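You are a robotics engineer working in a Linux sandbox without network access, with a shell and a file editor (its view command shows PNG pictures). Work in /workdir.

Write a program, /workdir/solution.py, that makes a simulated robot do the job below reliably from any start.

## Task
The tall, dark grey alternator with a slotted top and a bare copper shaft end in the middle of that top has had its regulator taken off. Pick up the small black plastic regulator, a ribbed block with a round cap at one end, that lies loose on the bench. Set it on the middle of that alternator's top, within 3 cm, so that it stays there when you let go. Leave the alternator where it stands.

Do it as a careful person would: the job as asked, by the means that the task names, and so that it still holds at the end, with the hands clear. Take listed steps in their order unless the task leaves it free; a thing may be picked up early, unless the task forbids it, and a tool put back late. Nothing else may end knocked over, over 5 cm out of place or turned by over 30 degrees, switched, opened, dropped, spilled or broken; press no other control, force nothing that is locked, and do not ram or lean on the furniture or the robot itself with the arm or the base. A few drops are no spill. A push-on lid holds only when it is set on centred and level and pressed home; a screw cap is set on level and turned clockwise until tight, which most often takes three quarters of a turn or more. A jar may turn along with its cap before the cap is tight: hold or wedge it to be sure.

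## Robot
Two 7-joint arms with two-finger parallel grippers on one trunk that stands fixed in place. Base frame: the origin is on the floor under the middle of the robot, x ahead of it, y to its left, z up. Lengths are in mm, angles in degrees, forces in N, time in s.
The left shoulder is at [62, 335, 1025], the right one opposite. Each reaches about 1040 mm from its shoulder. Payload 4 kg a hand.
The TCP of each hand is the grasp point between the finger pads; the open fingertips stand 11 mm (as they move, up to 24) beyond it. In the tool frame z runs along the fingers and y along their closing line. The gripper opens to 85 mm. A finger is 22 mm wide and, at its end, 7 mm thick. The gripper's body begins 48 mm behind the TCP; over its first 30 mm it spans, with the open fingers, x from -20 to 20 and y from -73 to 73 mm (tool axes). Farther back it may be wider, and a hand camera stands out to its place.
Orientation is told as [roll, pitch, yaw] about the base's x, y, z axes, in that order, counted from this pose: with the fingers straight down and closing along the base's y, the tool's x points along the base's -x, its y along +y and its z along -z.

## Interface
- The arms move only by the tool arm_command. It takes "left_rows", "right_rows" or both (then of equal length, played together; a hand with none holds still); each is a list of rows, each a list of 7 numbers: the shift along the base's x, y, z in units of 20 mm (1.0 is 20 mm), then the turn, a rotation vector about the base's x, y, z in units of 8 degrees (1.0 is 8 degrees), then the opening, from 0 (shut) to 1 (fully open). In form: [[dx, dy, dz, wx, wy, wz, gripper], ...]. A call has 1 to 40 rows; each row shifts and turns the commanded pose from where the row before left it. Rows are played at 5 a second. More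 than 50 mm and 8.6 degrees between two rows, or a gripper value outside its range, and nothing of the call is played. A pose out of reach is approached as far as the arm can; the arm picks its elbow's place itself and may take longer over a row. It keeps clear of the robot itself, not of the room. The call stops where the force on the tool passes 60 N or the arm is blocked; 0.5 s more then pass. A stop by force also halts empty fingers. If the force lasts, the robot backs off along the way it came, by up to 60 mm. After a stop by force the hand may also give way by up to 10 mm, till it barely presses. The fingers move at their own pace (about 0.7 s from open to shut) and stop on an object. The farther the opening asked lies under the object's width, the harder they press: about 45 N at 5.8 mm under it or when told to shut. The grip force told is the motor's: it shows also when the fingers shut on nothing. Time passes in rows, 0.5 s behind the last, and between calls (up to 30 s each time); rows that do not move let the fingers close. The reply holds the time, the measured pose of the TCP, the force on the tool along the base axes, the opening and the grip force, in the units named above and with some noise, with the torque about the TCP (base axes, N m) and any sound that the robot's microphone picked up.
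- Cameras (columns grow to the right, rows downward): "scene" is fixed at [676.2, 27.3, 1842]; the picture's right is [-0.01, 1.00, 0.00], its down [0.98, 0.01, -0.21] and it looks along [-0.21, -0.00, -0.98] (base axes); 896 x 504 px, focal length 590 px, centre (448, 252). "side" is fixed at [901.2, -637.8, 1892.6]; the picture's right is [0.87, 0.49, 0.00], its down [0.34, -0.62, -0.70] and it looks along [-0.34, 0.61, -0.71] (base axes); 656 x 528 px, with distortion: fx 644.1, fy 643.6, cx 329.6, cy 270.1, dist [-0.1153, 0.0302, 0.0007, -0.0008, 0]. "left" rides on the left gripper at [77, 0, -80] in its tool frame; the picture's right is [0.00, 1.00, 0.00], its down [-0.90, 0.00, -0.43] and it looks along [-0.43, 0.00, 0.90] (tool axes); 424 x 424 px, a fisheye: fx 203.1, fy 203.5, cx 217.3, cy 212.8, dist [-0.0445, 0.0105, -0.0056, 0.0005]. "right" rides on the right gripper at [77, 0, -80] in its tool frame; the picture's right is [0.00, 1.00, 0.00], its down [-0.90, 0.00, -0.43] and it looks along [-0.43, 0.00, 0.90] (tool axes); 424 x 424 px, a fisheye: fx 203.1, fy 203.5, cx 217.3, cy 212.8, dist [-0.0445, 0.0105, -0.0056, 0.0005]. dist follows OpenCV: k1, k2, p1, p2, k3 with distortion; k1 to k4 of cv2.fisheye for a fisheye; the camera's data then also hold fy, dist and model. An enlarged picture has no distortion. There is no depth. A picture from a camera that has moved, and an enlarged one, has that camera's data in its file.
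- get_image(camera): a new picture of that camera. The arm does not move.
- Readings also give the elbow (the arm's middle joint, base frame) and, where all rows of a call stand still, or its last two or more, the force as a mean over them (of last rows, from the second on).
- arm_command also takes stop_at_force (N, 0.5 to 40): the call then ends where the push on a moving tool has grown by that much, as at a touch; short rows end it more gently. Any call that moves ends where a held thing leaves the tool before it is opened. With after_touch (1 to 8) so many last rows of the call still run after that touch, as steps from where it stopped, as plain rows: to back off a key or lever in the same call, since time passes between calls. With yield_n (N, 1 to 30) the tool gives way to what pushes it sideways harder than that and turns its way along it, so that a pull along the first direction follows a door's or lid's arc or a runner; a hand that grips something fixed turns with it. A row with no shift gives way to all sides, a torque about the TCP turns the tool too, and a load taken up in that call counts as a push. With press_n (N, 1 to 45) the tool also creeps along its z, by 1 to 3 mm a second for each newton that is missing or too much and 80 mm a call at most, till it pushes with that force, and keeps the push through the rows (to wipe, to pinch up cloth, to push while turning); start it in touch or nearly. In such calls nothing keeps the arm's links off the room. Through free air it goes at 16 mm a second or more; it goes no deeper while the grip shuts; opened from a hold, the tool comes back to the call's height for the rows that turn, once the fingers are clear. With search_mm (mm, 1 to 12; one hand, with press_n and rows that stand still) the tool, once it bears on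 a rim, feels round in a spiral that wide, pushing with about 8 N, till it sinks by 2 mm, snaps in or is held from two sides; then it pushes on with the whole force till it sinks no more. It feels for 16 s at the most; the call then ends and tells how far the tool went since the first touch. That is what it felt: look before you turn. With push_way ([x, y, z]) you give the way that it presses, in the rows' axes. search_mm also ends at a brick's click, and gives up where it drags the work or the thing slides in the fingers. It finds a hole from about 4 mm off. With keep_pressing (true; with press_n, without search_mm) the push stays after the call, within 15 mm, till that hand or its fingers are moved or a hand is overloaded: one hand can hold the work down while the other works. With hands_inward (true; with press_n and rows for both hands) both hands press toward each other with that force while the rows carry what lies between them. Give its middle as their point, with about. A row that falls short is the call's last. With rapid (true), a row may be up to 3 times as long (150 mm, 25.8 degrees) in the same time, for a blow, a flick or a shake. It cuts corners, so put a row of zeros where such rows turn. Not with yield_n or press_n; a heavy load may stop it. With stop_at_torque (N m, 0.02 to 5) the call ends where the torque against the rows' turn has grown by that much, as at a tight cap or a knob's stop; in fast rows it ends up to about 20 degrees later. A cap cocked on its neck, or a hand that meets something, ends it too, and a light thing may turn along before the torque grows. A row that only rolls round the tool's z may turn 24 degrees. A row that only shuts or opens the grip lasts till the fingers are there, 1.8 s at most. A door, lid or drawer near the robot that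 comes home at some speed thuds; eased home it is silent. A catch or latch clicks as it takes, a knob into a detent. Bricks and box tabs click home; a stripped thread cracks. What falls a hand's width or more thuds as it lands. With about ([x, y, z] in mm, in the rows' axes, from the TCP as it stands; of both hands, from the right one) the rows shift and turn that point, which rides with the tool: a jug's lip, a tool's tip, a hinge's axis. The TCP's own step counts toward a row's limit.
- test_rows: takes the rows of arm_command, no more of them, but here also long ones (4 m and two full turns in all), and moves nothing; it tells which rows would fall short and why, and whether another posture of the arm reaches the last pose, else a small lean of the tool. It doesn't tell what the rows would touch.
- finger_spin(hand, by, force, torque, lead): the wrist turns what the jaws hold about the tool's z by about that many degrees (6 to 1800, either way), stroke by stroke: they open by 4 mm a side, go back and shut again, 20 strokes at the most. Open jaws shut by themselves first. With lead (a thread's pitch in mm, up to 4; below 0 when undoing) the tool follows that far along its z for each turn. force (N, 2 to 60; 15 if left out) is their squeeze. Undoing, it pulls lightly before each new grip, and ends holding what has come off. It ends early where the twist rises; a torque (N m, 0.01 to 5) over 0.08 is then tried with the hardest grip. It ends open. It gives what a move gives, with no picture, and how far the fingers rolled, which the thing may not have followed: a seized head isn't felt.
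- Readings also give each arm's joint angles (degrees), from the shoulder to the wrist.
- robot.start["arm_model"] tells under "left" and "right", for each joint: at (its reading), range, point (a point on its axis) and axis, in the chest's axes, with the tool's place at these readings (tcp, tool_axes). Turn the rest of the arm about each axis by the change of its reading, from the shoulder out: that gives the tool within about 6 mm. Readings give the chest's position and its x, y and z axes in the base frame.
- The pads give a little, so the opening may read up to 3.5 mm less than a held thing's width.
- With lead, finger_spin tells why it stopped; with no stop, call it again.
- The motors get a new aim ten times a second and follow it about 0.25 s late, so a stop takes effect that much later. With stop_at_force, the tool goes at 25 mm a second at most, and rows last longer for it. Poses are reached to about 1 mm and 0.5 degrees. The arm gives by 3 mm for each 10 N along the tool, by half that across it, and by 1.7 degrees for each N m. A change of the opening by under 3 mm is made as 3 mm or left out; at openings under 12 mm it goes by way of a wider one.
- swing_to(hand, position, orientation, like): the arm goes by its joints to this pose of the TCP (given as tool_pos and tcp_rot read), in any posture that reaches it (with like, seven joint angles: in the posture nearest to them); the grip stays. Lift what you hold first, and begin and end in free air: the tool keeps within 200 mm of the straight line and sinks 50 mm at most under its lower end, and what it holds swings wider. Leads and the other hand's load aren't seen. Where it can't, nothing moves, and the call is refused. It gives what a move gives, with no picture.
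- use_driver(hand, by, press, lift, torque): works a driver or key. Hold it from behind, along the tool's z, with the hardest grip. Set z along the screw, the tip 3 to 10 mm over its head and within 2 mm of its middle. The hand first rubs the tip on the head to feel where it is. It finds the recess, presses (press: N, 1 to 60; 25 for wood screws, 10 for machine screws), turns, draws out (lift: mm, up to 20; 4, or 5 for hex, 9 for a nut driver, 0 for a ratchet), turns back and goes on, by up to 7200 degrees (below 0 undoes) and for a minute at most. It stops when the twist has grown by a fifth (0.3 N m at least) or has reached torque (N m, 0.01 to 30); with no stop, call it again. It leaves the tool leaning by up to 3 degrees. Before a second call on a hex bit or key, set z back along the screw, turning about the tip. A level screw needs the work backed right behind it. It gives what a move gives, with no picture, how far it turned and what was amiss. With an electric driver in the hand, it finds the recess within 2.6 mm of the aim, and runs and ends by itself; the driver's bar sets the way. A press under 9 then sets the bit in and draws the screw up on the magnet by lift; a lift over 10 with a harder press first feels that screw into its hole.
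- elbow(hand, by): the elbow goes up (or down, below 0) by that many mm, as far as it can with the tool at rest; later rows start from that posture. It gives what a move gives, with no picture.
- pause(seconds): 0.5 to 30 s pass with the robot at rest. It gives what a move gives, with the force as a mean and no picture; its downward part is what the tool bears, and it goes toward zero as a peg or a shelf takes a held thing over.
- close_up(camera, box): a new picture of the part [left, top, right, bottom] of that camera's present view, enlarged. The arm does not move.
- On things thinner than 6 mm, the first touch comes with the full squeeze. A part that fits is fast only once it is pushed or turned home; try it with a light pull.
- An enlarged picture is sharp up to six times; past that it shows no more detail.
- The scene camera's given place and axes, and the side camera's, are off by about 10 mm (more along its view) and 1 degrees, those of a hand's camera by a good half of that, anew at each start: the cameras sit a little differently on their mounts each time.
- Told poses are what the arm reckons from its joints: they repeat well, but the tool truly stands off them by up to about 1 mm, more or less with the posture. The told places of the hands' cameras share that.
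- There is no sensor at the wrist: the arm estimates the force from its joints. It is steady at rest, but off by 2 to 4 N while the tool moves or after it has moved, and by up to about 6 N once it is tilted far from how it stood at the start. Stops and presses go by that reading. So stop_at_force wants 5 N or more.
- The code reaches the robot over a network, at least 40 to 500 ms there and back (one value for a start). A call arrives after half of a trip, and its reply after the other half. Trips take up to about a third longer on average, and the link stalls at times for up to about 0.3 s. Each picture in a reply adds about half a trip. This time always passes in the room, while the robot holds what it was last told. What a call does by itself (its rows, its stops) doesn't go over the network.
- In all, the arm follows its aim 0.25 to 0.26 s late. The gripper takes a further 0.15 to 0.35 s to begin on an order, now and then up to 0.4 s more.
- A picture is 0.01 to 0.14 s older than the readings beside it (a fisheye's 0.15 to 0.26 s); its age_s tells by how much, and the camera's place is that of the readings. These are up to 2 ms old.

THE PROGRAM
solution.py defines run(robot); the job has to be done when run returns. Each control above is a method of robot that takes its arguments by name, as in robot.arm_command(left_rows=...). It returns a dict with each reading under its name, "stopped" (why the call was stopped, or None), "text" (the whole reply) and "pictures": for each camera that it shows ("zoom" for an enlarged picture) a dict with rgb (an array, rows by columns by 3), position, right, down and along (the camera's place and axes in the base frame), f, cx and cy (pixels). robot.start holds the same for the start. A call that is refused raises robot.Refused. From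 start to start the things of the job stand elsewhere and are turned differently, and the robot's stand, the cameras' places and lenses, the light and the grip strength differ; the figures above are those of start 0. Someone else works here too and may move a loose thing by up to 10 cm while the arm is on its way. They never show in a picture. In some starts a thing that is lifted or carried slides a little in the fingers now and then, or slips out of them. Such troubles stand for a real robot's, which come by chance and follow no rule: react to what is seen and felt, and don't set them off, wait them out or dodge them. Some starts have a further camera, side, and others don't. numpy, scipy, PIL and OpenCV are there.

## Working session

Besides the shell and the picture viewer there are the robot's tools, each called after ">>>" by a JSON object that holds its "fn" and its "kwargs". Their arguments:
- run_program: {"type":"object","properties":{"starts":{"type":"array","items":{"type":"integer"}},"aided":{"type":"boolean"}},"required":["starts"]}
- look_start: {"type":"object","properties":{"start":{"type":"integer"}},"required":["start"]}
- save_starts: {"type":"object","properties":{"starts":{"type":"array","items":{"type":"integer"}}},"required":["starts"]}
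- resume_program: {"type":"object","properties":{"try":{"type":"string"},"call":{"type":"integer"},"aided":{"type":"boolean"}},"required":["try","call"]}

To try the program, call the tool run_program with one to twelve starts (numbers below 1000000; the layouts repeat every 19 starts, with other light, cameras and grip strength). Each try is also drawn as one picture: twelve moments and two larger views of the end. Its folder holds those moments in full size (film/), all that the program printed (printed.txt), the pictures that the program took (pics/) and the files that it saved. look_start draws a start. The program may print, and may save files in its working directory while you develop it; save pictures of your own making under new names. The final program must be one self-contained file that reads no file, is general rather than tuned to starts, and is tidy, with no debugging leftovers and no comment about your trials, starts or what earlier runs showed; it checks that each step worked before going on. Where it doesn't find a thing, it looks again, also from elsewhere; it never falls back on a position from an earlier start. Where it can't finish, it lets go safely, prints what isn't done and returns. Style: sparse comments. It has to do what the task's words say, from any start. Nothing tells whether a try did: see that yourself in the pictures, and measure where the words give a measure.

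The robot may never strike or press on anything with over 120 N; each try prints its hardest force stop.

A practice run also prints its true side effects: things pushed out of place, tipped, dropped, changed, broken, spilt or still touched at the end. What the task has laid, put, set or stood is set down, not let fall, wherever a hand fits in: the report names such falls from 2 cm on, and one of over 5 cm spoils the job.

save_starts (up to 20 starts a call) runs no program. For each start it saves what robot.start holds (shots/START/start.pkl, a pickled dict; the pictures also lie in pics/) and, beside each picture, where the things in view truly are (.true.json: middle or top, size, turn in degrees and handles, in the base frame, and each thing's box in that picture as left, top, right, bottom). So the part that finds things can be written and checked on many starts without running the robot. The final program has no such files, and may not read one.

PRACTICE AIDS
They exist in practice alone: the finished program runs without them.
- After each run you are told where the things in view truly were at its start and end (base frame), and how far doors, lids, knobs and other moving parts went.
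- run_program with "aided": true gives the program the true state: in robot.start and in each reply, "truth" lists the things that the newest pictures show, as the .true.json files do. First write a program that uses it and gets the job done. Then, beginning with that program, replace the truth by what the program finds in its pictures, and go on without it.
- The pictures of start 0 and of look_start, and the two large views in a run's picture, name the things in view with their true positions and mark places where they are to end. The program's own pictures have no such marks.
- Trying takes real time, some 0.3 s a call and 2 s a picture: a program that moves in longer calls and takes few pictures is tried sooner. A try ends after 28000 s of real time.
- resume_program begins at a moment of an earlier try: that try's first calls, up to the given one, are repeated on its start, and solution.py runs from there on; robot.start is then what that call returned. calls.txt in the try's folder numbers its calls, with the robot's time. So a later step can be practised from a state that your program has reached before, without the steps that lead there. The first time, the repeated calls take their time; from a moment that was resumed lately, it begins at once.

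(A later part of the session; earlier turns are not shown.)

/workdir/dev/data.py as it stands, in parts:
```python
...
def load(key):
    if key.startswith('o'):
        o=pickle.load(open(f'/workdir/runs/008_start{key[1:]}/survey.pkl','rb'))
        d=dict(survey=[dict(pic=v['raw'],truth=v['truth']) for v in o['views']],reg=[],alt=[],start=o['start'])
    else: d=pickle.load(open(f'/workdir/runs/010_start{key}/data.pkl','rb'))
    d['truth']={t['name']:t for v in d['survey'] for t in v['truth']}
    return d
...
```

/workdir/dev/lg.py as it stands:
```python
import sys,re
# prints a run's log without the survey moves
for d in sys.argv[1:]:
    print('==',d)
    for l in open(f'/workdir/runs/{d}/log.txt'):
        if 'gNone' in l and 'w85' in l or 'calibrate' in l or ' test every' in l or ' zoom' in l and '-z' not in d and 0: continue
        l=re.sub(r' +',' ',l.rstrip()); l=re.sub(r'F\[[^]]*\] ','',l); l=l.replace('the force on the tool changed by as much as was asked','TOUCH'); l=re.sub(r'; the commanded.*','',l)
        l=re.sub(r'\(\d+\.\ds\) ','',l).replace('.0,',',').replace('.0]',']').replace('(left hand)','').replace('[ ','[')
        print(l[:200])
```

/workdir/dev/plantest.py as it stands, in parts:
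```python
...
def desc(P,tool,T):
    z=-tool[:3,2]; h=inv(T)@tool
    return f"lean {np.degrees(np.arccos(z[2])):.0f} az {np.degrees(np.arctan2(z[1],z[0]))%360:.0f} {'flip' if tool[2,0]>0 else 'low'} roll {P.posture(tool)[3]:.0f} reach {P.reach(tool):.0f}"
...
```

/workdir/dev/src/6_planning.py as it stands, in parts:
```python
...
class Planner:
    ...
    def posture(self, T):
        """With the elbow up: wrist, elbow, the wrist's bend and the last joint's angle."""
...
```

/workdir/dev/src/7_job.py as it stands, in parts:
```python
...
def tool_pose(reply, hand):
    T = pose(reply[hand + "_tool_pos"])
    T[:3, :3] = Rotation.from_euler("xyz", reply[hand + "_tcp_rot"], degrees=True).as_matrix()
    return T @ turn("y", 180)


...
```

>>> {"fn": "run_program", "kwargs": {"starts": [14,2,5,18], "aided": true}}

```text
start 14: the program ran to its end; ended at 485 s after 226 calls; force stops 0; side effects: regulator spare was dragged, not carried; picture: runs/017_start14/film.png
truly, at the start (base frame, mm): spare regulator middle [879.0, 138.0, 894.0], turned 180.0 degrees; dirty alternator middle [725.0, -108.0, 956.0], turned -78.0 degrees; red test probe middle [634.0, 1.0, 885.0], turned -22.0 degrees; black test probe middle [669.0, -61.0, 885.0], turned -26.0 degrees
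truly, at the end (base frame, mm): spare regulator middle [895.0, 197.0, 894.0], turned -180.0 degrees; dirty alternator middle [725.0, -108.0, 956.0], turned -78.0 degrees; wrench socket middle [837.0, 113.0, 1070.0], turned to 0.0 degrees (shut 0.0, open 360.0); red spray button middle [827.0, 334.0, 1079.0], slid to -0.0 (shut 0.0, open 2.0); multimeter dial middle [753.0, 162.0, 915.0], turned to 0.0 degrees (shut -100.0, open 100.0); cordless impact wrench middle [869.0, -7.0, 1013.0], turned 105.0 degrees; yellow hold button middle [778.0, 184.0, 912.0], slid to -0.0 (shut 0.0, open 2.0); cross bit middle [663.0, 260.0, 890.0], turned -103.0 degrees; flat bit middle [702.0, 246.0, 890.0], turned -114.0 degrees; red tool tin middle [671.0, 262.0, 892.0], turned -19.0 degrees; cross bit middle [663.0, 274.0, 890.0], turned -105.0 degrees; digital multimeter middle [762.0, 163.0, 901.0], turned -86.0 degrees; flat bit middle [701.0, 257.0, 890.0], turned -117.0 degrees; red test probe middle [634.0, 1.0, 885.0], turned -22.0 degrees; red tin lid middle [691.0, 319.0, 892.0], turned to 180.0 degrees (shut 0.0, open 180.0); penetrating oil can middle [847.0, 323.0, 974.0], turned -111.0 degrees
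truly, parts that move: wrench socket turns from 0 (shut) to 360 (open) degrees: 0 at the start, 0 to 0 on the way, 0 at the end; multimeter dial turns from -100 (shut) to 100 (open) degrees: 0 at the start, 0 to 0 on the way, 0 at the end; battery release button slides from 0 (shut) to 2 (open) mm: -0 at the start, -0 to -0 on the way, -0 at the end; yellow hold button slides from 0 (shut) to 2 (open) mm: -0 at the start, -0 to -0 on the way, -0 at the end; red spray button slides from 0 (shut) to 2 (open) mm: -0 at the start, -0 to -0 on the way, -0 at the end; red tin lid turns from 0 (shut) to 180 (open) degrees: 180 at the start, 180 to 180 on the way, 180 at the end; wrench direction switch slides from -3 (shut) to 3 (open) mm: -3 at the start, -3 to -3 on the way, -3 at the end; wrench trigger slides from 0 (shut) to 7 (open) mm: -0 at the start, -0 to -0 on the way, -0 at the end
Not yet: there is no room to grasp the regulator.
Not yet: there is no room to grasp the regulator.
Not yet: there is no room to grasp the regulator.
Not yet: there is no room to grasp the regulator.
Not done: the regulator is not known to rest on the middle of the alternator.

start 2: the program ran to its end; ended at 456 s after 199 calls; force stops 0; side effects: none; picture: runs/017_start2/film.png
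truly, at the start (base frame, mm): spare regulator middle [699.0, 95.0, 894.0], turned -178.0 degrees; dirty alternator middle [675.0, -58.0, 956.0], turned -78.0 degrees; red test probe middle [584.0, 51.0, 885.0], turned -22.0 degrees; red test lead middle [551.0, 85.0, 831.0]; black test probe middle [619.0, -11.0, 885.0], turned -26.0 degrees; cross bit middle [613.0, 310.0, 890.0], turned -103.0 degrees; cross bit middle [613.0, 324.0, 890.0], turned -105.0 degrees; red tool tin middle [621.0, 312.0, 892.0], turned -19.0 degrees; black test lead middle [551.0, 54.0, 806.0]; flat bit middle [652.0, 296.0, 890.0], turned -114.0 degrees; hand impact driver middle [659.0, -314.0, 895.0], turned -75.0 degrees
truly, at the end (base frame, mm): spare regulator middle [699.0, 95.0, 894.0], turned -178.0 degrees; dirty alternator middle [675.0, -58.0, 956.0], turned -78.0 degrees; multimeter dial middle [703.0, 212.0, 915.0], turned to 0.0 degrees (shut -100.0, open 100.0); digital multimeter middle [712.0, 213.0, 901.0], turned -86.0 degrees; yellow hold button middle [728.0, 234.0, 912.0], slid to -0.0 (shut 0.0, open 2.0); battery release button middle [811.0, 74.0, 914.0], slid to -0.0 (shut 0.0, open 2.0); wrench socket middle [787.0, 163.0, 1070.0], turned to 0.0 degrees (shut 0.0, open 360.0); red test probe middle [584.0, 51.0, 885.0], turned -22.0 degrees; flat bit middle [652.0, 296.0, 890.0], turned -114.0 degrees; wrench battery middle [824.0, 26.0, 901.0], turned 105.0 degrees; cordless impact wrench middle [819.0, 43.0, 1013.0], turned 105.0 degrees; flat bit middle [651.0, 307.0, 890.0], turned -117.0 degrees; black test probe middle [619.0, -11.0, 885.0], turned -26.0 degrees; cross bit middle [613.0, 310.0, 890.0], turned -103.0 degrees; red test lead middle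 [551.0, 85.0, 831.0]; red tool tin middle [621.0, 312.0, 892.0], turned -19.0 degrees
truly, parts that move: wrench trigger slides from 0 (shut) to 7 (open) mm: -0 at the start, -0 to -0 on the way, -0 at the end; wrench socket turns from 0 (shut) to 360 (open) degrees: 0 at the start, 0 to 0 on the way, 0 at the end; battery release button slides from 0 (shut) to 2 (open) mm: -0 at the start, -0 to -0 on the way, -0 at the end; multimeter dial turns from -100 (shut) to 100 (open) degrees: 0 at the start, 0 to 0 on the way, 0 at the end; yellow hold button slides from 0 (shut) to 2 (open) mm: -0 at the start, -0 to -0 on the way, -0 at the end; red spray button slides from 0 (shut) to 2 (open) mm: -0 at the start, -0 to -0 on the way, -0 at the end; red tin lid turns from 0 (shut) to 180 (open) degrees: 180 at the start, 180 to 180 on the way, 180 at the end
Not yet: the regulator is no longer where it was.
Not yet: the regulator is no longer where it was.
Not yet: the regulator is no longer where it was.
Not yet: the regulator is no longer where it was.
Not done: the regulator is not known to rest on the middle of the alternator.

start 5: the program ran to its end; ended at 490 s after 200 calls; force stops 0; side effects: none; picture: runs/017_start5/film.png
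truly, at the start (base frame, mm): spare regulator middle [744.0, 110.0, 894.0], turned -162.0 degrees; dirty alternator middle [725.0, -58.0, 956.0], turned -78.0 degrees; red test probe middle [634.0, 51.0, 885.0], turned -22.0 degrees; black test probe middle [669.0, -11.0, 885.0], turned -26.0 degrees
truly, at the end (base frame, mm): spare regulator middle [744.0, 110.0, 894.0], turned -162.0 degrees; dirty alternator middle [725.0, -58.0, 956.0], turned -78.0 degrees; multimeter dial middle [753.0, 212.0, 915.0], turned to 0.0 degrees (shut -100.0, open 100.0); digital multimeter middle [762.0, 213.0, 901.0], turned -86.0 degrees; wrench socket middle [837.0, 163.0, 1070.0], turned to 0.0 degrees (shut 0.0, open 360.0); flat bit middle [702.0, 296.0, 890.0], turned -114.0 degrees; flat bit middle [701.0, 307.0, 890.0], turned -117.0 degrees; red test probe middle [634.0, 51.0, 885.0], turned -22.0 degrees; wrench trigger middle [866.0, 54.0, 1020.0], slid to -0.0 (shut 0.0, open 7.0); cross bit middle [663.0, 310.0, 890.0], turned -103.0 degrees; red tool tin middle [671.0, 312.0, 892.0], turned -19.0 degrees; cross bit middle [663.0, 324.0, 890.0], turned -105.0 degrees; red test lead middle [601.0, 85.0, 831.0]; black test probe middle [669.0, -11.0, 885.0], turned -26.0 degrees; wrench battery middle [874.0, 26.0, 901.0], turned 105.0 degrees; cordless impact wrench middle [869.0, 43.0, 1013.0], turned 105.0 degrees
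truly, parts that move: wrench socket turns from 0 (shut) to 360 (open) degrees: 0 at the start, 0 to 0 on the way, 0 at the end; multimeter dial turns from -100 (shut) to 100 (open) degrees: 0 at the start, 0 to 0 on the way, 0 at the end; wrench trigger slides from 0 (shut) to 7 (open) mm: -0 at the start, -0 to -0 on the way, -0 at the end; red spray button slides from 0 (shut) to 2 (open) mm: -0 at the start, -0 to -0 on the way, -0 at the end; red tin lid turns from 0 (shut) to 180 (open) degrees: 180 at the start, 180 to 180 on the way, 180 at the end; battery release button slides from 0 (shut) to 2 (open) mm: -0 at the start, -0 to -0 on the way, -0 at the end
Not yet: the regulator is no longer where it was.
Not yet: the regulator is no longer where it was.
Not yet: the regulator is no longer where it was.
Not yet: the regulator is no longer where it was.
Not done: the regulator is not known to rest on the middle of the alternator.

start 18: the program ran to its end; ended at 406 s after 157 calls; force stops 0; side effects: regulator spare tipped; picture: runs/017_start18/film.png
truly, at the start (base frame, mm): spare regulator middle [766.0, 129.0, 894.0], turned 89.0 degrees; dirty alternator middle [625.0, -58.0, 956.0], turned -78.0 degrees; red test probe middle [534.0, 51.0, 885.0], turned -22.0 degrees; red test lead middle [501.0, 85.0, 831.0]; cross bit middle [563.0, 310.0, 890.0], turned -103.0 degrees; black test probe middle [569.0, -11.0, 885.0], turned -26.0 degrees; wrench socket middle [737.0, 163.0, 1070.0], turned to 0.0 degrees (shut 0.0, open 360.0); cross bit middle [563.0, 324.0, 890.0], turned -105.0 degrees; red tool tin middle [571.0, 312.0, 892.0], turned -19.0 degrees; multimeter dial middle [653.0, 212.0, 915.0], turned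 to 0.0 degrees (shut -100.0, open 100.0); flat bit middle [602.0, 296.0, 890.0], turned -114.0 degrees; black test lead middle [501.0, 54.0, 806.0]; flat bit middle [601.0, 307.0, 890.0], turned -117.0 degrees; digital multimeter middle [662.0, 213.0, 901.0], turned -86.0 degrees; red tin lid middle [591.0, 369.0, 892.0], turned to 180.0 degrees (shut 0.0, open 180.0); hand impact driver middle [609.0, -314.0, 895.0], turned -75.0 degrees
truly, at the end (base frame, mm): spare regulator middle [616.0, 109.0, 890.0], turned -121.0 degrees; dirty alternator middle [625.0, -58.0, 956.0], turned -78.0 degrees; red test probe middle [534.0, 51.0, 885.0], turned -22.0 degrees; multimeter dial middle [653.0, 212.0, 915.0], turned to 0.0 degrees (shut -100.0, open 100.0); red test lead middle [501.0, 85.0, 831.0]; digital multimeter middle [662.0, 213.0, 901.0], turned -86.0 degrees; black test probe middle [569.0, -11.0, 885.0], turned -26.0 degrees; black test lead middle [501.0, 54.0, 806.0]; flat bit middle [602.0, 296.0, 890.0], turned -114.0 degrees; cross bit middle [563.0, 310.0, 890.0], turned -103.0 degrees; flat bit middle [601.0, 307.0, 890.0], turned -117.0 degrees; red tool tin middle [571.0, 312.0, 892.0], turned -19.0 degrees; cross bit middle [563.0, 324.0, 890.0], turned -105.0 degrees; battery release button middle [761.0, 74.0, 914.0], slid to -0.0 (shut 0.0, open 2.0); wrench socket middle [737.0, 163.0, 1070.0], turned to 0.0 degrees (shut 0.0, open 360.0); red tin lid middle [591.0, 369.0, 892.0], turned to 180.0 degrees (shut 0.0, open 180.0)
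truly, parts that move: wrench socket turns from 0 (shut) to 360 (open) degrees: 0 at the start, 0 to 0 on the way, 0 at the end; multimeter dial turns from -100 (shut) to 100 (open) degrees: 0 at the start, 0 to 0 on the way, 0 at the end; red tin lid turns from 0 (shut) to 180 (open) degrees: 180 at the start, 180 to 180 on the way, 180 at the end; wrench trigger slides from 0 (shut) to 7 (open) mm: -0 at the start, -0 to -0 on the way, -0 at the end; battery release button slides from 0 (shut) to 2 (open) mm: -0 at the start, -0 to -0 on the way, -0 at the end; red spray button slides from 0 (shut) to 2 (open) mm: -0 at the start, -0 to -0 on the way, -0 at the end
Not yet: the regulator is no longer where it was.
Not yet: row 1 steps farther than a row can; nothing moved.
Not yet: the hand fell short.
Not yet: row 1 steps farther than a row can; nothing moved.
Not done: the regulator is not known to rest on the middle of the alternator.
```

```bash
cd /workdir && python3 dev/lg.py 017_start2 017_start5 | grep -v "^#.*rows" | cut -c1-170 | head -60; python3 dev/lg.py 017_start14 | cut -c1-190 | head -70; cat dev/looks.py
```

```text
== 017_start2
 find_alternator bench 881.0 [675.1 -58.2 1023.8] rpy [-0. -0. 12.1] true [675, -58, 956]
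 find_regulator [697.5 93.8 889.8] tilt 168 true [[699, 95, 894], -178, 0]
 picks 8
 w42 [696. 113.1 911.8] lean 26 az 98 low roll -90 slack 3.1
 w42 [696. 113.9 911.9] lean 27 az 99 low roll -90 slack 3.5
 w42 [695.7 113.8 912.5] lean 26 az 103 low roll -94 slack 5.2
 route 25 poses left 3.1
#43 zoom | reg [699, 95, 894] yaw -178.0 tilt 0
 fit_regulator #43 score 1.45 err [1.4 -0.5 -6.1] tilt 168/0 yaw 2/-178.0
#46 zoom | reg [699, 95, 894] yaw -178.0 tilt 0
 fit_regulator #46 score 0.71 err [1.6 -2.1 -7. ] tilt 168/0 yaw 2/-178.0
>> Not yet: the regulator is no longer where it was.
 route 77 poses left 7.3
 find_alternator bench 881.9 [675. -58.2 1024. ] rpy [-0. -0. 12.1] true [675, -58, 956]
 find_regulator [696.9 93.2 891.5] tilt 168 true [[699, 95, 894], -178, 0]
 picks 9
 w42 [694.9 117.4 914.1] lean 29 az 99 low roll -85 slack 5.5
 w42 [695.2 114.1 913.6] lean 27 az 102 low roll -94 slack 7.2
 w42 [694.7 116.4 914. ] lean 26 az 102 low roll -92 slack 8.3
 route 24 poses left 5.9
#93 zoom | reg [699, 95, 894] yaw -178.0 tilt 0
 fit_regulator #93 score 1.25 err [0.9 0.7 -5.4] tilt 167/0 yaw 2/-178.0
#96 zoom | reg [699, 95, 894] yaw -178.0 tilt 0
 fit_regulator #96 score 0.44 err [-0.1 -0.4 -4.1] tilt 167/0 yaw -1/-178.0
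>> Not yet: the regulator is no longer where it was.
 route 75 poses left 7.3
 find_alternator bench 882.3 [674.9 -58.2 1024.1] rpy [-0. -0. 12.1] true [675, -58, 956]
 find_regulator [696.9 93.7 891.6] tilt 168 true [[699, 95, 894], -178, 0]
 picks 7
 w42 [695.1 113.7 914.4] lean 28 az 101 low roll -90 slack 5.8
 w42 [695.3 114.7 914.1] lean 29 az 99 low roll -87 slack 3.2
 w42 [695.2 113.2 914.5] lean 27 az 101 low roll -91 slack 5.4
 route 26 poses left 5.8
#144 zoom | reg [699, 95, 894] yaw -178.0 tilt 0
 fit_regulator #144 score 1.32 err [0.5 1.1 -4.6] tilt 168/0 yaw 2/-178.0
#147 zoom | reg [699, 95, 894] yaw -178.0 tilt 0
 fit_regulator #147 score 0.64 err [-2. -5.5 -2. ] tilt 167/0 yaw -5/-178.0
>> Not yet: the regulator is no longer where it was.
 route 83 poses left 7.3
 find_alternator bench 880.2 [675.2 -58.1 1024. ] rpy [-0. -0. 11.9] true [675, -58, 956]
 find_regulator [697.5 93.6 889.5] tilt 168 true [[699, 95, 894], -178, 0]
 picks 7
 w42 [695.6 113.8 912.3] lean 27 az 101 low roll -89 slack 5.9
 w42 [695.6 114.2 911.8] lean 27 az 102 low roll -92 slack 7.6
 w42 [695.6 114.4 911.8] lean 28 az 101 low roll -90 slack 5.8
 route 25 poses left 5.9
#194 zoom | reg [699, 95, 894] yaw -178.0 tilt 0
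 fit_regulator #194 score 1.29 err [0.9 0.3 -6.2] tilt 167/0 yaw 2/-178.0
#197 zoom | reg [699, 95, 894] yaw -178.0 tilt 0
 fit_regulator #197 score 0.79 err [-0.4 4.8 -8.3] tilt 167/0 yaw 4/-178.0
>> Not yet: the regulator is no longer where it was.
>> Not done: the regulator is not known to rest on the middle of the alternator.
== 017_start5
 find_alternator bench 881.8 [725.9 -57.8 1024.4] rpy [-0. -0. 12.] true [725, -58, 956]
 find_regulator [744.1 109.6 890.4] tilt 168 true [[744, 110, 894], -162, 0]
 picks 7
 w42 [736.5 133.8 912.7] lean 31 az 105 low roll -92 slack 9.7
 w42 [737.1 130.9 912.2] lean 30 az 107 low roll -97 slack 7.7
 w42 [737.3 129.9 912. ] lean 28 az 108 low roll -100 slack 8.9
== 017_start14
 find_alternator bench 882.2 [727.1 -108.2 1023.8] rpy [-0. -0. 12.1] true [725, -108, 956]
 find_regulator [878.5 136.6 891.2] tilt 168 true [[879, 138, 894], 180, 0]
 picks 1
 w29 [870.8 111.5 916.8] lean 47 az 130 low roll -84 slack -5.8
 sliding [866.7 146.7 928.8] lean 53 az 153 flip way [8. 24. -0.]
 route 63 poses left 18.1
#39 75.5s 6rows gNone [625.1 184.4 1220.1] lean 20 az 180 flip q7 -88.3 w0.0 | reg [879, 138, 894] yaw 180.0 tilt 0
#40 82.5s 30rows g15 [720.7 177.3 1095.9] lean 33 az 150 flip q7 -32.4 w0.0 | reg [879, 138, 894] yaw 180.0 tilt 0
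#41 89.6s 30rows g15 [820. 168.4 975.5] lean 51 az 151 flip q7 30.6 w0.0 | reg [879, 138, 894] yaw 180.0 tilt 0
#42 90.8s 3rows g15 [828. 167.1 968.9] lean 53 az 153 flip q7 34.8 w0.0 | reg [879, 138, 894] yaw 180.0 tilt 0
#43 92.6s 6rows gNone [827.9 166.8 968.4] lean 53 az 153 flip q7 34.8 w0.0 | reg [879, 138, 894] yaw 180.0 tilt 0
#45 zoom | reg [879, 138, 894] yaw 180.0 tilt 0
 fit_regulator #45 score 1.53 err [-1. 0.1 -3.4] tilt 168/0 yaw 2/180.0
#46 97.0s 4rows g10 [865.9 147.5 933.7] lean 52 az 155 flip q7 31.4 w0.0 | reg [879, 138, 894] yaw 180.0 tilt 0
#47 98.6s 5rows g5 [866.3 147.2 927.7] lean 52 az 154 flip q7 31.5 w0.0 | reg [879, 137, 894] yaw 180.0 tilt 0
#48 99.8s 3rows gNone [871.5 160.1 927.6] lean 52 az 155 flip q7 32.3 w0.0 | reg [884, 150, 894] yaw -180.0 tilt 0
#49 101.0s 3rows gNone [873.9 167.4 927.8] lean 52 az 154 flip q7 33.3 w0.0 | reg [887, 158, 894] yaw -179.0 tilt 0
#50 104.3s 4rows g25 [833.3 189.3 964.4] lean 51 az 154 flip q7 33.3 w0.0 | reg [887, 159, 894] yaw -180.0 tilt 0
#51 105.2s 1rows g25 [835.4 186. 970.1] lean 52 az 154 flip q7 33.7 w0.0 | reg [887, 159, 894] yaw -180.0 tilt 0
#53 zoom | reg [887, 159, 894] yaw -180.0 tilt 0
 fit_regulator #53 score 1.52 err [-1.4 0.5 -3. ] tilt 170/0 yaw 3/-180.0
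 picks 0
 sliding [878.9 180.4 927.5] lean 42 az 163 low way [0. 16. -0.]
 route 28 poses left 12.4
#55 113.4s 6rows gNone [834.9 186.8 970.1] lean 52 az 155 flip q7 33.8 w0.0 | reg [887, 159, 894] yaw -180.0 tilt 0
#56 121.0s 28rows g15 [843.5 190.9 974.1] lean 42 az 163 low q7 91.7 w0.0 | reg [887, 159, 894] yaw -180.0 tilt 0
#57 122.9s 6rows gNone [843.4 191. 974.4] lean 42 az 163 low q7 91.7 w0.0 | reg [887, 159, 894] yaw -180.0 tilt 0
#59 zoom | reg [887, 159, 894] yaw -180.0 tilt 0
 fit_regulator #59 score 1.30 err [-3.9 0.4 -2.9] tilt 170/0 yaw 6/-180.0
#60 127.5s 4rows g10 [875.5 179.5 932.9] lean 42 az 166 low q7 87.2 w0.0 | reg [887, 159, 894] yaw -180.0 tilt 0
#61 129.1s 5rows g5 [875.7 179.4 924.9] lean 42 az 167 low q7 86.2 w0.0 | reg [887, 159, 894] yaw -180.0 tilt 0
#62 130.5s 4rows gNone [875.9 195.3 917.9] lean 42 az 167 low q7 87.6 w0.0 | reg [887, 162, 894] yaw -180.0 tilt 0
#63 133.7s 4rows g25 [840.1 204.5 965.9] lean 41 az 167 low q7 87.3 w0.0 | reg [887, 162, 894] yaw -180.0 tilt 0
#64 134.5s 1rows g25 [840.5 203.4 969. ] lean 42 az 167 low q7 87.0 w0.0 | reg [887, 162, 894] yaw -180.0 tilt 0
#66 zoom | reg [887, 162, 894] yaw -180.0 tilt 0
 fit_regulator #66 score 1.37 err [-2.7 0.6 -2.7] tilt 171/0 yaw 5/-180.0
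 picks 0
 sliding [871. 174.1 927.6] lean 40 az 152 flip way [-8. 16. -0.]
 route 10 poses left 17.6
#68 146.8s 6rows gNone [840.6 203.5 968.6] lean 42 az 167 low q7 87.0 w0.0 | reg [887, 162, 894] yaw -180.0 tilt 0
#69 150.2s 10rows g15 [839.1 189.4 977.2] lean 41 az 152 flip q7 97.6 w0.0 | reg [887, 162, 894] yaw -180.0 tilt 0
#70 151.7s 1rows g15 [839.2 191.8 975.1] lean 40 az 151 flip q7 97.9 w0.0 | reg [887, 162, 894] yaw -180.0 tilt 0
#71 153.5s 6rows gNone [839.2 191.8 975.2] lean 40 az 151 flip q7 97.9 w0.0 | reg [887, 162, 894] yaw -180.0 tilt 0
#73 zoom | reg [887, 162, 894] yaw -180.0 tilt 0
 fit_regulator #73 score 1.33 err [-1.9 0.5 -3.5] tilt 170/0 yaw 6/-180.0
#74 158.3s 4rows g10 [871.2 174.8 931.7] lean 41 az 152 flip q7 96.7 w0.0 | reg [887, 162, 894] yaw -180.0 tilt 0
#75 159.9s 5rows g5 [871.7 174.3 925.3] lean 41 az 152 flip q7 96.6 w0.0 | reg [887, 162, 894] yaw -180.0 tilt 0
#76 161.3s 4rows gNone [864.5 188.2 925.1] lean 42 az 153 flip q7 97.7 w0.0 | reg [881, 176, 894] yaw -180.0 tilt 0
#77 164.6s 4rows g25 [831.1 206.8 969.4] lean 41 az 152 flip q7 97.9 w0.0 | reg [881, 176, 894] yaw -180.0 tilt 0
#78 165.5s 1rows g25 [831.5 205.1 976.2] lean 41 az 153 flip q7 97.7 w0.0 | reg [881, 176, 894] yaw -180.0 tilt 0
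#80 zoom | reg [881, 176, 894] yaw -180.0 tilt 0
 fit_regulator #80 score 1.30 err [-3.4 0.2 -2.1] tilt 170/0 yaw 5/-180.0
 picks 1
 w29 [871.5 148.9 918.6] lean 31 az 141 low roll -99 slack -8.9
 sliding [872.8 181.1 931.6] lean 42 az 161 low way [16. 8. -0.]
 route 6 poses left 12.0
#82 175.1s 6rows gNone [831.5 205.1 976.3] lean 41 az 152 flip q7 97.7 w0.0 | reg [881, 176, 894] yaw -180.0 tilt 0
#83 177.1s 6rows g15 [839. 192.7 978.9] lean 41 az 161 low q7 96.6 w0.0 | reg [881, 176, 894] yaw -180.0 tilt 0
#84 178.9s 6rows gNone [838.9 192.7 978.7] lean 41 az 161 low q7 96.6 w0.0 | reg [881, 176, 894] yaw -180.0 tilt 0
#86 zoom | reg [881, 176, 894] yaw -180.0 tilt 0
 fit_regulator #86 score 1.18 err [-4.6 0. -2.2] tilt 171/0 yaw 7/-180.0
#87 183.6s 4rows g10 [871.4 180.5 937.2] lean 41 az 163 low q7 93.6 w0.0 | reg [881, 176, 894] yaw -180.0 tilt 0
#88 185.2s 5rows g5 [872.1 181.2 927.8] lean 41 az 163 low q7 93.7 w0.0 | reg [881, 176, 894] yaw -180.0 tilt 0
#89 186.7s 4rows gNone [888.6 188.6 925.3] lean 42 az 162 low q7 95.7 w0.0 | reg [895, 182, 894] yaw 180.0 tilt 0
#90 189.9s 4rows g25 [852.7 200.9 968.7] lean 41 az 163 low q7 95.2 w0.0 | reg [895, 182, 894] yaw 180.0 tilt 0
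#91 190.9s 1rows g25 [853.8 199.1 976.8] lean 42 az 162 low q7 95.3 w0.0 | reg [895, 182, 894] yaw 180.0 tilt 0
#93 zoom | reg [895, 182, 894] yaw 180.0 tilt 0
 fit_regulator #93 score 1.15 err [-4.1 -0.2 -2.6] tilt 171/0 yaw 7/180.0
 picks 0
import sys; sys.path.insert(0,'/workdir/dev')
from data import *
def looks(run):
    d=pickle.load(open(f'/workdir/runs/{run}/data.pkl','rb')); out=[]
    for n,isreg,T0,(T,score),width,offset in d['looks']:
        r=d['calls'][n-1][2]
        out.append(dict(n=n,reg=isreg,T0=T0,T=T,score=score,view=View(r['pictures']['zoom'],width,None,offset),truth={t['name']:t for t in r.get('truth',[])}))
    return out
def tile(ims,cols=4):
    ims=list(ims)+[np.zeros_like(ims[0])]*(-len(ims)%cols)
    return np.vstack([np.hstack(ims[i:i+cols]) for i in range(0,len(ims),cols)])
if __name__=='__main__':
    ims=[]
    for a in sys.argv[1:]:
        run,ns=a.split(':'); L=looks(run)
        for n in map(int,ns.split(',')):
            l=[x for x in L if x['n']==n]; v=l[0]['view']; S=380
            im=draw(REGULATOR,l[0]['T'],v,S)
            if len(l)>1 and not l[-1]['reg']:
                p,_,s=ALTERNATOR.edges(l[-1]['T'],v)
                for u,w in v.project(apply(l[-1]['T'],p))*S/424: cv2.circle(im,(int(u),int(w)),1,(0,0,255),-1)
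            cv2.putText(im,f"{run[4:]} #{n} "+' '.join(f"{x['score']:.2f}" for x in l),(4,14),0,0.5,(0,255,255),1); ims.append(im)
    cv2.imwrite('/workdir/pics/a.png',tile(ims))
```

```bash
cd /workdir && python3 dev/lg.py 017_start18 | cut -c1-190 | grep -v "rows g15\|6rows gNone" | head -70; python3 dev/looks.py 017_start2:43,46 017_start14:45,53 $(python3 - <<'E'
import pickle
d=pickle.load(open('/workdir/runs/017_start18/data.pkl','rb'))
print('017_start18:'+','.join(str(n) for n in sorted({l[0] for l in d['looks'] if l[1]})[:8]))
E
)
```

```text
== 017_start18
 find_alternator bench 881.5 [625.2 -58.5 1025.2] rpy [-0. -0. 12.] true [625, -58, 956]
 find_regulator [764.1 128.4 890. ] tilt 168 true [[766, 129, 894], 89, 0]
 picks 6
 w29 [720.5 124.1 913.3] lean 69 az 191 flip roll -144 slack 2.6
 w29 [725.7 127.5 914.1] lean 46 az 185 low roll 88 slack 4.9
 w29 [723.1 127.5 914.6] lean 47 az 185 low roll 82 slack 4.4
 route 49 poses left 10.7
#45 zoom | reg [766, 129, 894] yaw 89.0 tilt 0
 fit_regulator #45 score 1.23 err [-0.7 -1.2 -7.2] tilt 168/0 yaw -92/89.0
#46 99.2s 4rows g10 [721.2 124.2 909.2] lean 69 az 190 flip q7 -113.8 w51.1 | reg [766, 129, 894] yaw 89.0 tilt 0
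#48 zoom | reg [766, 129, 894] yaw 89.0 tilt 0
 fit_regulator #48 score 1.00 err [-3.1 -1.9 -7. ] tilt 168/0 yaw -93/89.0
>> Not yet: the regulator is no longer where it was.
 route 116 poses left 6.0
 find_alternator bench 882.0 [625.6 -58.4 1025.3] rpy [-0. -0. 12.1] true [625, -58, 956]
 find_regulator [765. 128.3 888.7] tilt 167 true [[766, 129, 894], 89, 0]
 picks 6
 w29 [725.3 128.1 914.9] lean 47 az 180 low roll 81 slack 4.6
 w29 [726.2 127.6 915.3] lean 47 az 181 low roll 79 slack 5.5
 w29 [724.3 127.9 914.8] lean 47 az 181 low roll 78 slack 4.5
 route 52 poses left 23.2
#97 zoom | reg [766, 129, 894] yaw 89.0 tilt 0
 fit_regulator #97 score 1.92 err [3.5 0.8 -8.3] tilt 168/0 yaw -91/89.0
#98 231.0s 4rows g10 [730.6 129.5 910.9] lean 47 az 180 low q7 40.1 w51.1 | reg [766, 129, 894] yaw 89.0 tilt 0
#100 zoom | reg [766, 129, 894] yaw 89.0 tilt 0
 fit_regulator #100 score 1.59 err [1.9 1. -7.6] tilt 168/0 yaw -91/89.0
 seat none
 righting [572.6 86.5 931.9] lean 80 az 208 flip merit -14 tilt 40
 route 91 poses left 9.1
>> Not yet: row 1 steps farther than a row can; nothing moved.
#107 267.3s 5rows gNone [546.1 84.5 971.5] lean 76 az 207 flip q7 -175.1 w28.8 | reg [575, 104, 952] yaw -71.0 tilt 119
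 route 98 poses left 6.0
#112 299.5s 2rows gNone [623.1 21.1 1235. ] lean 28 az 170 low q7 1.4 w28.8 | reg [651, 17, 1206] yaw 82.0 tilt 20
#115 302.1s 3rows gNone [606.9 129.6 1225.2] lean 33 az 185 low q7 7.0 w28.8 | reg [637, 133, 1199] yaw 97.0 tilt 15
#118 304.8s 3rows gNone [619.3 219.4 1232.2] lean 20 az 179 low q7 13.8 w28.8 | reg [643, 221, 1199] yaw 92.0 tilt 28
#121 307.4s 3rows gNone [637.7 304.8 1224.2] lean 33 az 172 low q7 39.4 w28.8 | reg [668, 302, 1197] yaw 85.0 tilt 15
#124 311.9s 12rows gNone [669. 187.5 1242.9] lean 25 az 179 low q7 -52.7 w28.8 | reg [688, 196, 1209] yaw 151.0 tilt 43
#127 314.8s 4rows gNone [646. 93.6 1222.2] lean 25 az 160 flip q7 -79.1 w28.8 | reg [661, 98, 1185] yaw 174.0 tilt 59
#130 319.0s 11rows gNone [578.7 269.3 1240. ] lean 12 az 181 flip q7 -123.9 w28.8 | reg [578, 274, 1199] yaw -127.0 tilt 60
#133 322.4s 7rows gNone [629.9 32. 1221.2] lean 32 az 150 flip q7 -150.3 w28.8 | reg [640, 24, 1183] yaw -119.0 tilt 83
#136 325.0s 3rows gNone [664.9 127.8 1222.2] lean 30 az 159 flip q7 -152.8 w28.8 | reg [674, 122, 1183] yaw -109.0 tilt 81
#139 327.8s 4rows gNone [683.6 219.8 1222.1] lean 30 az 180 flip q7 -164.7 w28.8 | reg [695, 217, 1183] yaw -89.0 tilt 81
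#142 331.1s 7rows gNone [687.6 246.6 1223. ] lean 30 az 189 flip q7 -175.1 w28.8 | reg [700, 245, 1184] yaw -74.0 tilt 80 REACH
#145 333.4s 11rows gNone [687.5 245.3 1222.6] lean 30 az 189 flip q7 -175.1 w28.8 | reg [699, 244, 1184] yaw -74.0 tilt 80 REACH
 find_alternator bench 880.2 [626. -58.1 1024.4] rpy [-0. -0. 12.1] true [625, -58, 956]
 seat none
 righting [577.1 127.6 931.3] lean 80 az 153 flip merit -15 tilt 42
 route 79 poses left 6.7
#151 389.0s 9rows g5 [576.9 126.4 930.9] lean 81 az 153 flip q7 -89.5 w28.8 | reg [610, 110, 915] yaw -123.0 tilt 129
>> Not yet: the hand fell short.
 route 123 poses left 6.0
>> Not yet: row 1 steps farther than a row can; nothing moved.
>> Not done: the regulator is not known to rest on the middle of the alternator.
```

View /workdir/pics/a.png

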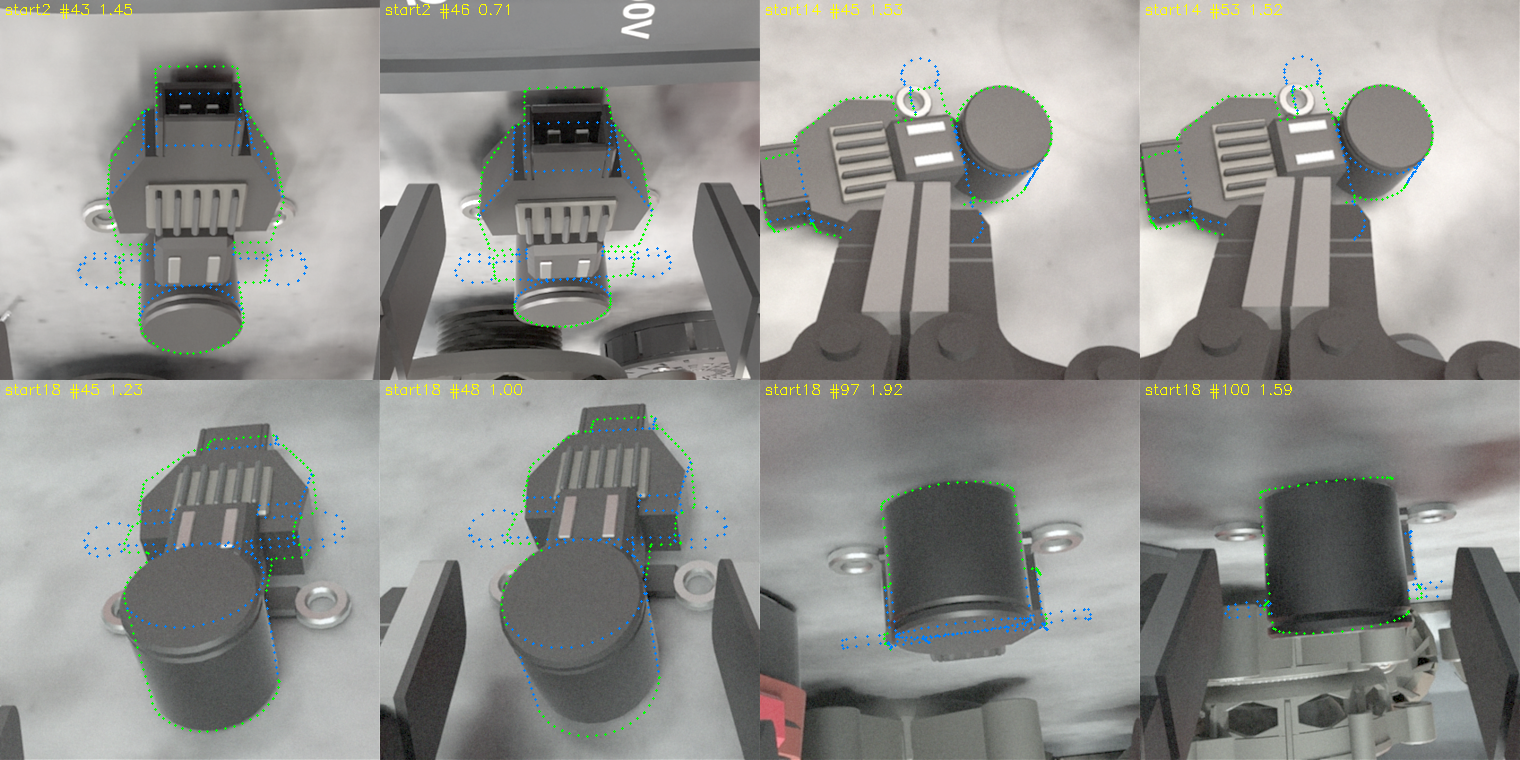

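```bash
cd /workdir && cat > /tmp/t4.py <<'E'
import sys; sys.path.insert(0,'/workdir/dev')
from plantest import *
d=pickle.load(open(f'/workdir/runs/{sys.argv[1]}/data.pkl','rb'))
P=Planner(None,np.array([62,335,1025.])); last=None
np.set_printoptions(precision=0,suppress=True)
for n,(name,k,r) in enumerate(d['calls']):
    if name=='arm_command' and 'left_rows' in k and np.abs(np.array(k['left_rows'])[:,:6]).max()>0 and int(sys.argv[2])<=n+1<=int(sys.argv[3]):
        T=tool_pose(r,'left'); w,e,b,ro=P.posture(T)
        print(n+1,T[:3,3],desc(P,T,T),'q',np.array(r['left_joint angles']),'elbow',np.array(r['left_elbow']),'model',e,round(b))
print(d['start']['arm_model']['left'])
E
python3 /tmp/t4.py 017_start18 84 125
```

```text
85 [ 685.  202. 1213.] lean 30 az 187 flip roll -31 reach 36 q [  42.   58.  131.   50.   86. -110. -176.] elbow [ 340.  103. 1243.] model [ 241.  277. 1402.] 77
88 [ 684.  203. 1212.] lean 30 az 187 flip roll -31 reach 36 q [  45.   55.  122.   51.   96. -105. -175.] elbow [ 316.   97. 1264.] model [ 239.  278. 1403.] 77
93 [ 653.  179. 1109.] lean 41 az 187 low roll 62 reach 31 q [ 64.  68. 126.  89.  94. -88. -42.] elbow [ 248.  -16. 1175.] model [ 177.  282. 1426.] 43
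94 [685. 128. 952.] lean 47 az 180 low roll 87 reach 8 q [ 67.  88. 117. 103.  72. -77.  42.] elbow [ 236.  -52. 1036.] model [ 259.  232. 1383.] 20
98 [731. 130. 911.] lean 47 az 180 low roll 75 reach 6 q [ 63.  92. 113.  98.  65. -73.  40.] elbow [ 264.  -38. 1004.] model [ 306.  221. 1348.] 18
102 [730. 129. 926.] lean 47 az 180 low roll 83 reach 6 q [ 63.  90. 114.  98.  67. -74.  39.] elbow [ 264.  -38. 1017.] model [ 298.  224. 1355.] 18
103 [731. 130. 928.] lean 47 az 180 low roll 84 reach 6 q [ 63.  90. 114.  97.  67. -74.  39.] elbow [ 265.  -38. 1019.] model [ 298.  225. 1356.] 18
104 [565. 105. 978.] lean 53 az 190 low roll 23 reach 30 q [ 87.  92. 124. 117.  86. -72.  -9.] elbow [  96.  -89. 1008.] model [ 184.  207. 1407.] 42
105 [551.  91. 977.] lean 66 az 202 flip roll -68 reach 49 q [  93.  106.  128.  113.   97.  -65. -113.] elbow [ 53. -73. 903.] model [ 196.  127. 1366.] 64
106 [546.  84. 972.] lean 76 az 207 flip roll -124 reach 37 q [  91.  120.  137.  109.  100.  -70. -175.] elbow [ 72. -33. 812.] model [ 206.   77. 1325.] 76
108 [ 558.   36. 1092.] lean 58 az 213 flip roll -24 reach 34 q [  86.   87.  134.   81.  118.  -83. -121.] elbow [ 106.  -88. 1045.] model [ 184.  140. 1378.] 79
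109 [ 572.   25. 1113.] lean 39 az 207 low roll 55 reach 37 q [ 81.  67. 119.  69. 122. -88. -64.] elbow [ 133.  -54. 1182.] model [ 196.  175. 1391.] 76
110 [ 600.   -5. 1170.] lean 29 az 181 low roll 132 reach 33 q [ 71.  51. 102.  54. 122. -92. -11.] elbow [ 178.   22. 1286.] model [ 218.  198. 1391.] 78
111 [ 624.  -38. 1225.] lean 28 az 170 low roll 154 reach 2 q [  55.   47.   92.   25.  116. -101.  -10.] elbow [ 251.   81. 1306.] model [ 269.  163. 1349.] 94
112 [ 623.   21. 1235.] lean 28 az 170 low roll 158 reach 7 q [ 58.  44.  94.  37. 119. -99.   1.] elbow [ 230.   86. 1323.] model [ 243.  210. 1384.] 88
115 [ 607.  130. 1225.] lean 33 az 185 low roll 144 reach 21 q [ 70.  44. 108.  64. 126. -88.   7.] elbow [ 173.   58. 1326.] model [ 172.  271. 1426.] 74
118 [ 619.  219. 1232.] lean 20 az 179 low roll 167 reach -2 q [  44.   39.   93.   46.  125. -105.   14.] elbow [ 262.  152. 1348.] model [ 231.  292. 1408.] 92
121 [ 638.  305. 1224.] lean 33 az 172 low roll -173 reach -8 q [ 48.  33.  97.  69. 122. -86.  39.] elbow [ 227.  162. 1373.] model [ 160.  333. 1434.] 66
124 [ 669.  188. 1243.] lean 25 az 179 low roll 105 reach 20 q [  40.   43.   96.   35.  114. -105.  -53.] elbow [ 294.  154. 1327.] model [ 267.  272. 1388.] 91
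{'at': [25.84, 4.43, -7.56, 76.78, 0.58, 98.79, 146.71], 'range': [[-175.0, 175.0], [-126.0, 126.0], [-175.0, 175.0], [2.0, 145.0], [-175.0, 175.0], [-117.0, 117.0], [-175.0, 175.0]], 'point': [[60.0, 330.0, -128.4], [62.3, 334.8, 0.0], [79.8, 333.5, 209.7], [90.9, 321.1, 419.6], [259.6, 202.7, 451.6], [347.0, 145.1, 467.8], [346.9, 144.9, 300.4]], 'axis': [[0.0, 0.0, -1.0], [0.4358, 0.9, 0.0], [0.0696, -0.0337, 0.997], [0.5502, 0.835, -0.0102], [0.826, -0.5424, 0.1533], [0.5489, 0.8359, -0.0001], [0.0003, -0.0004, -1.0]], 'slides': [False, False, False, False, False, False, False], 'tcp': [347.0, 144.8, 158.3], 'tool_axes': [[-1.0, 0.0001, -0.0003], [0.0001, 1.0, -0.0004], [0.0003, -0.0004, -1.0]]}
```

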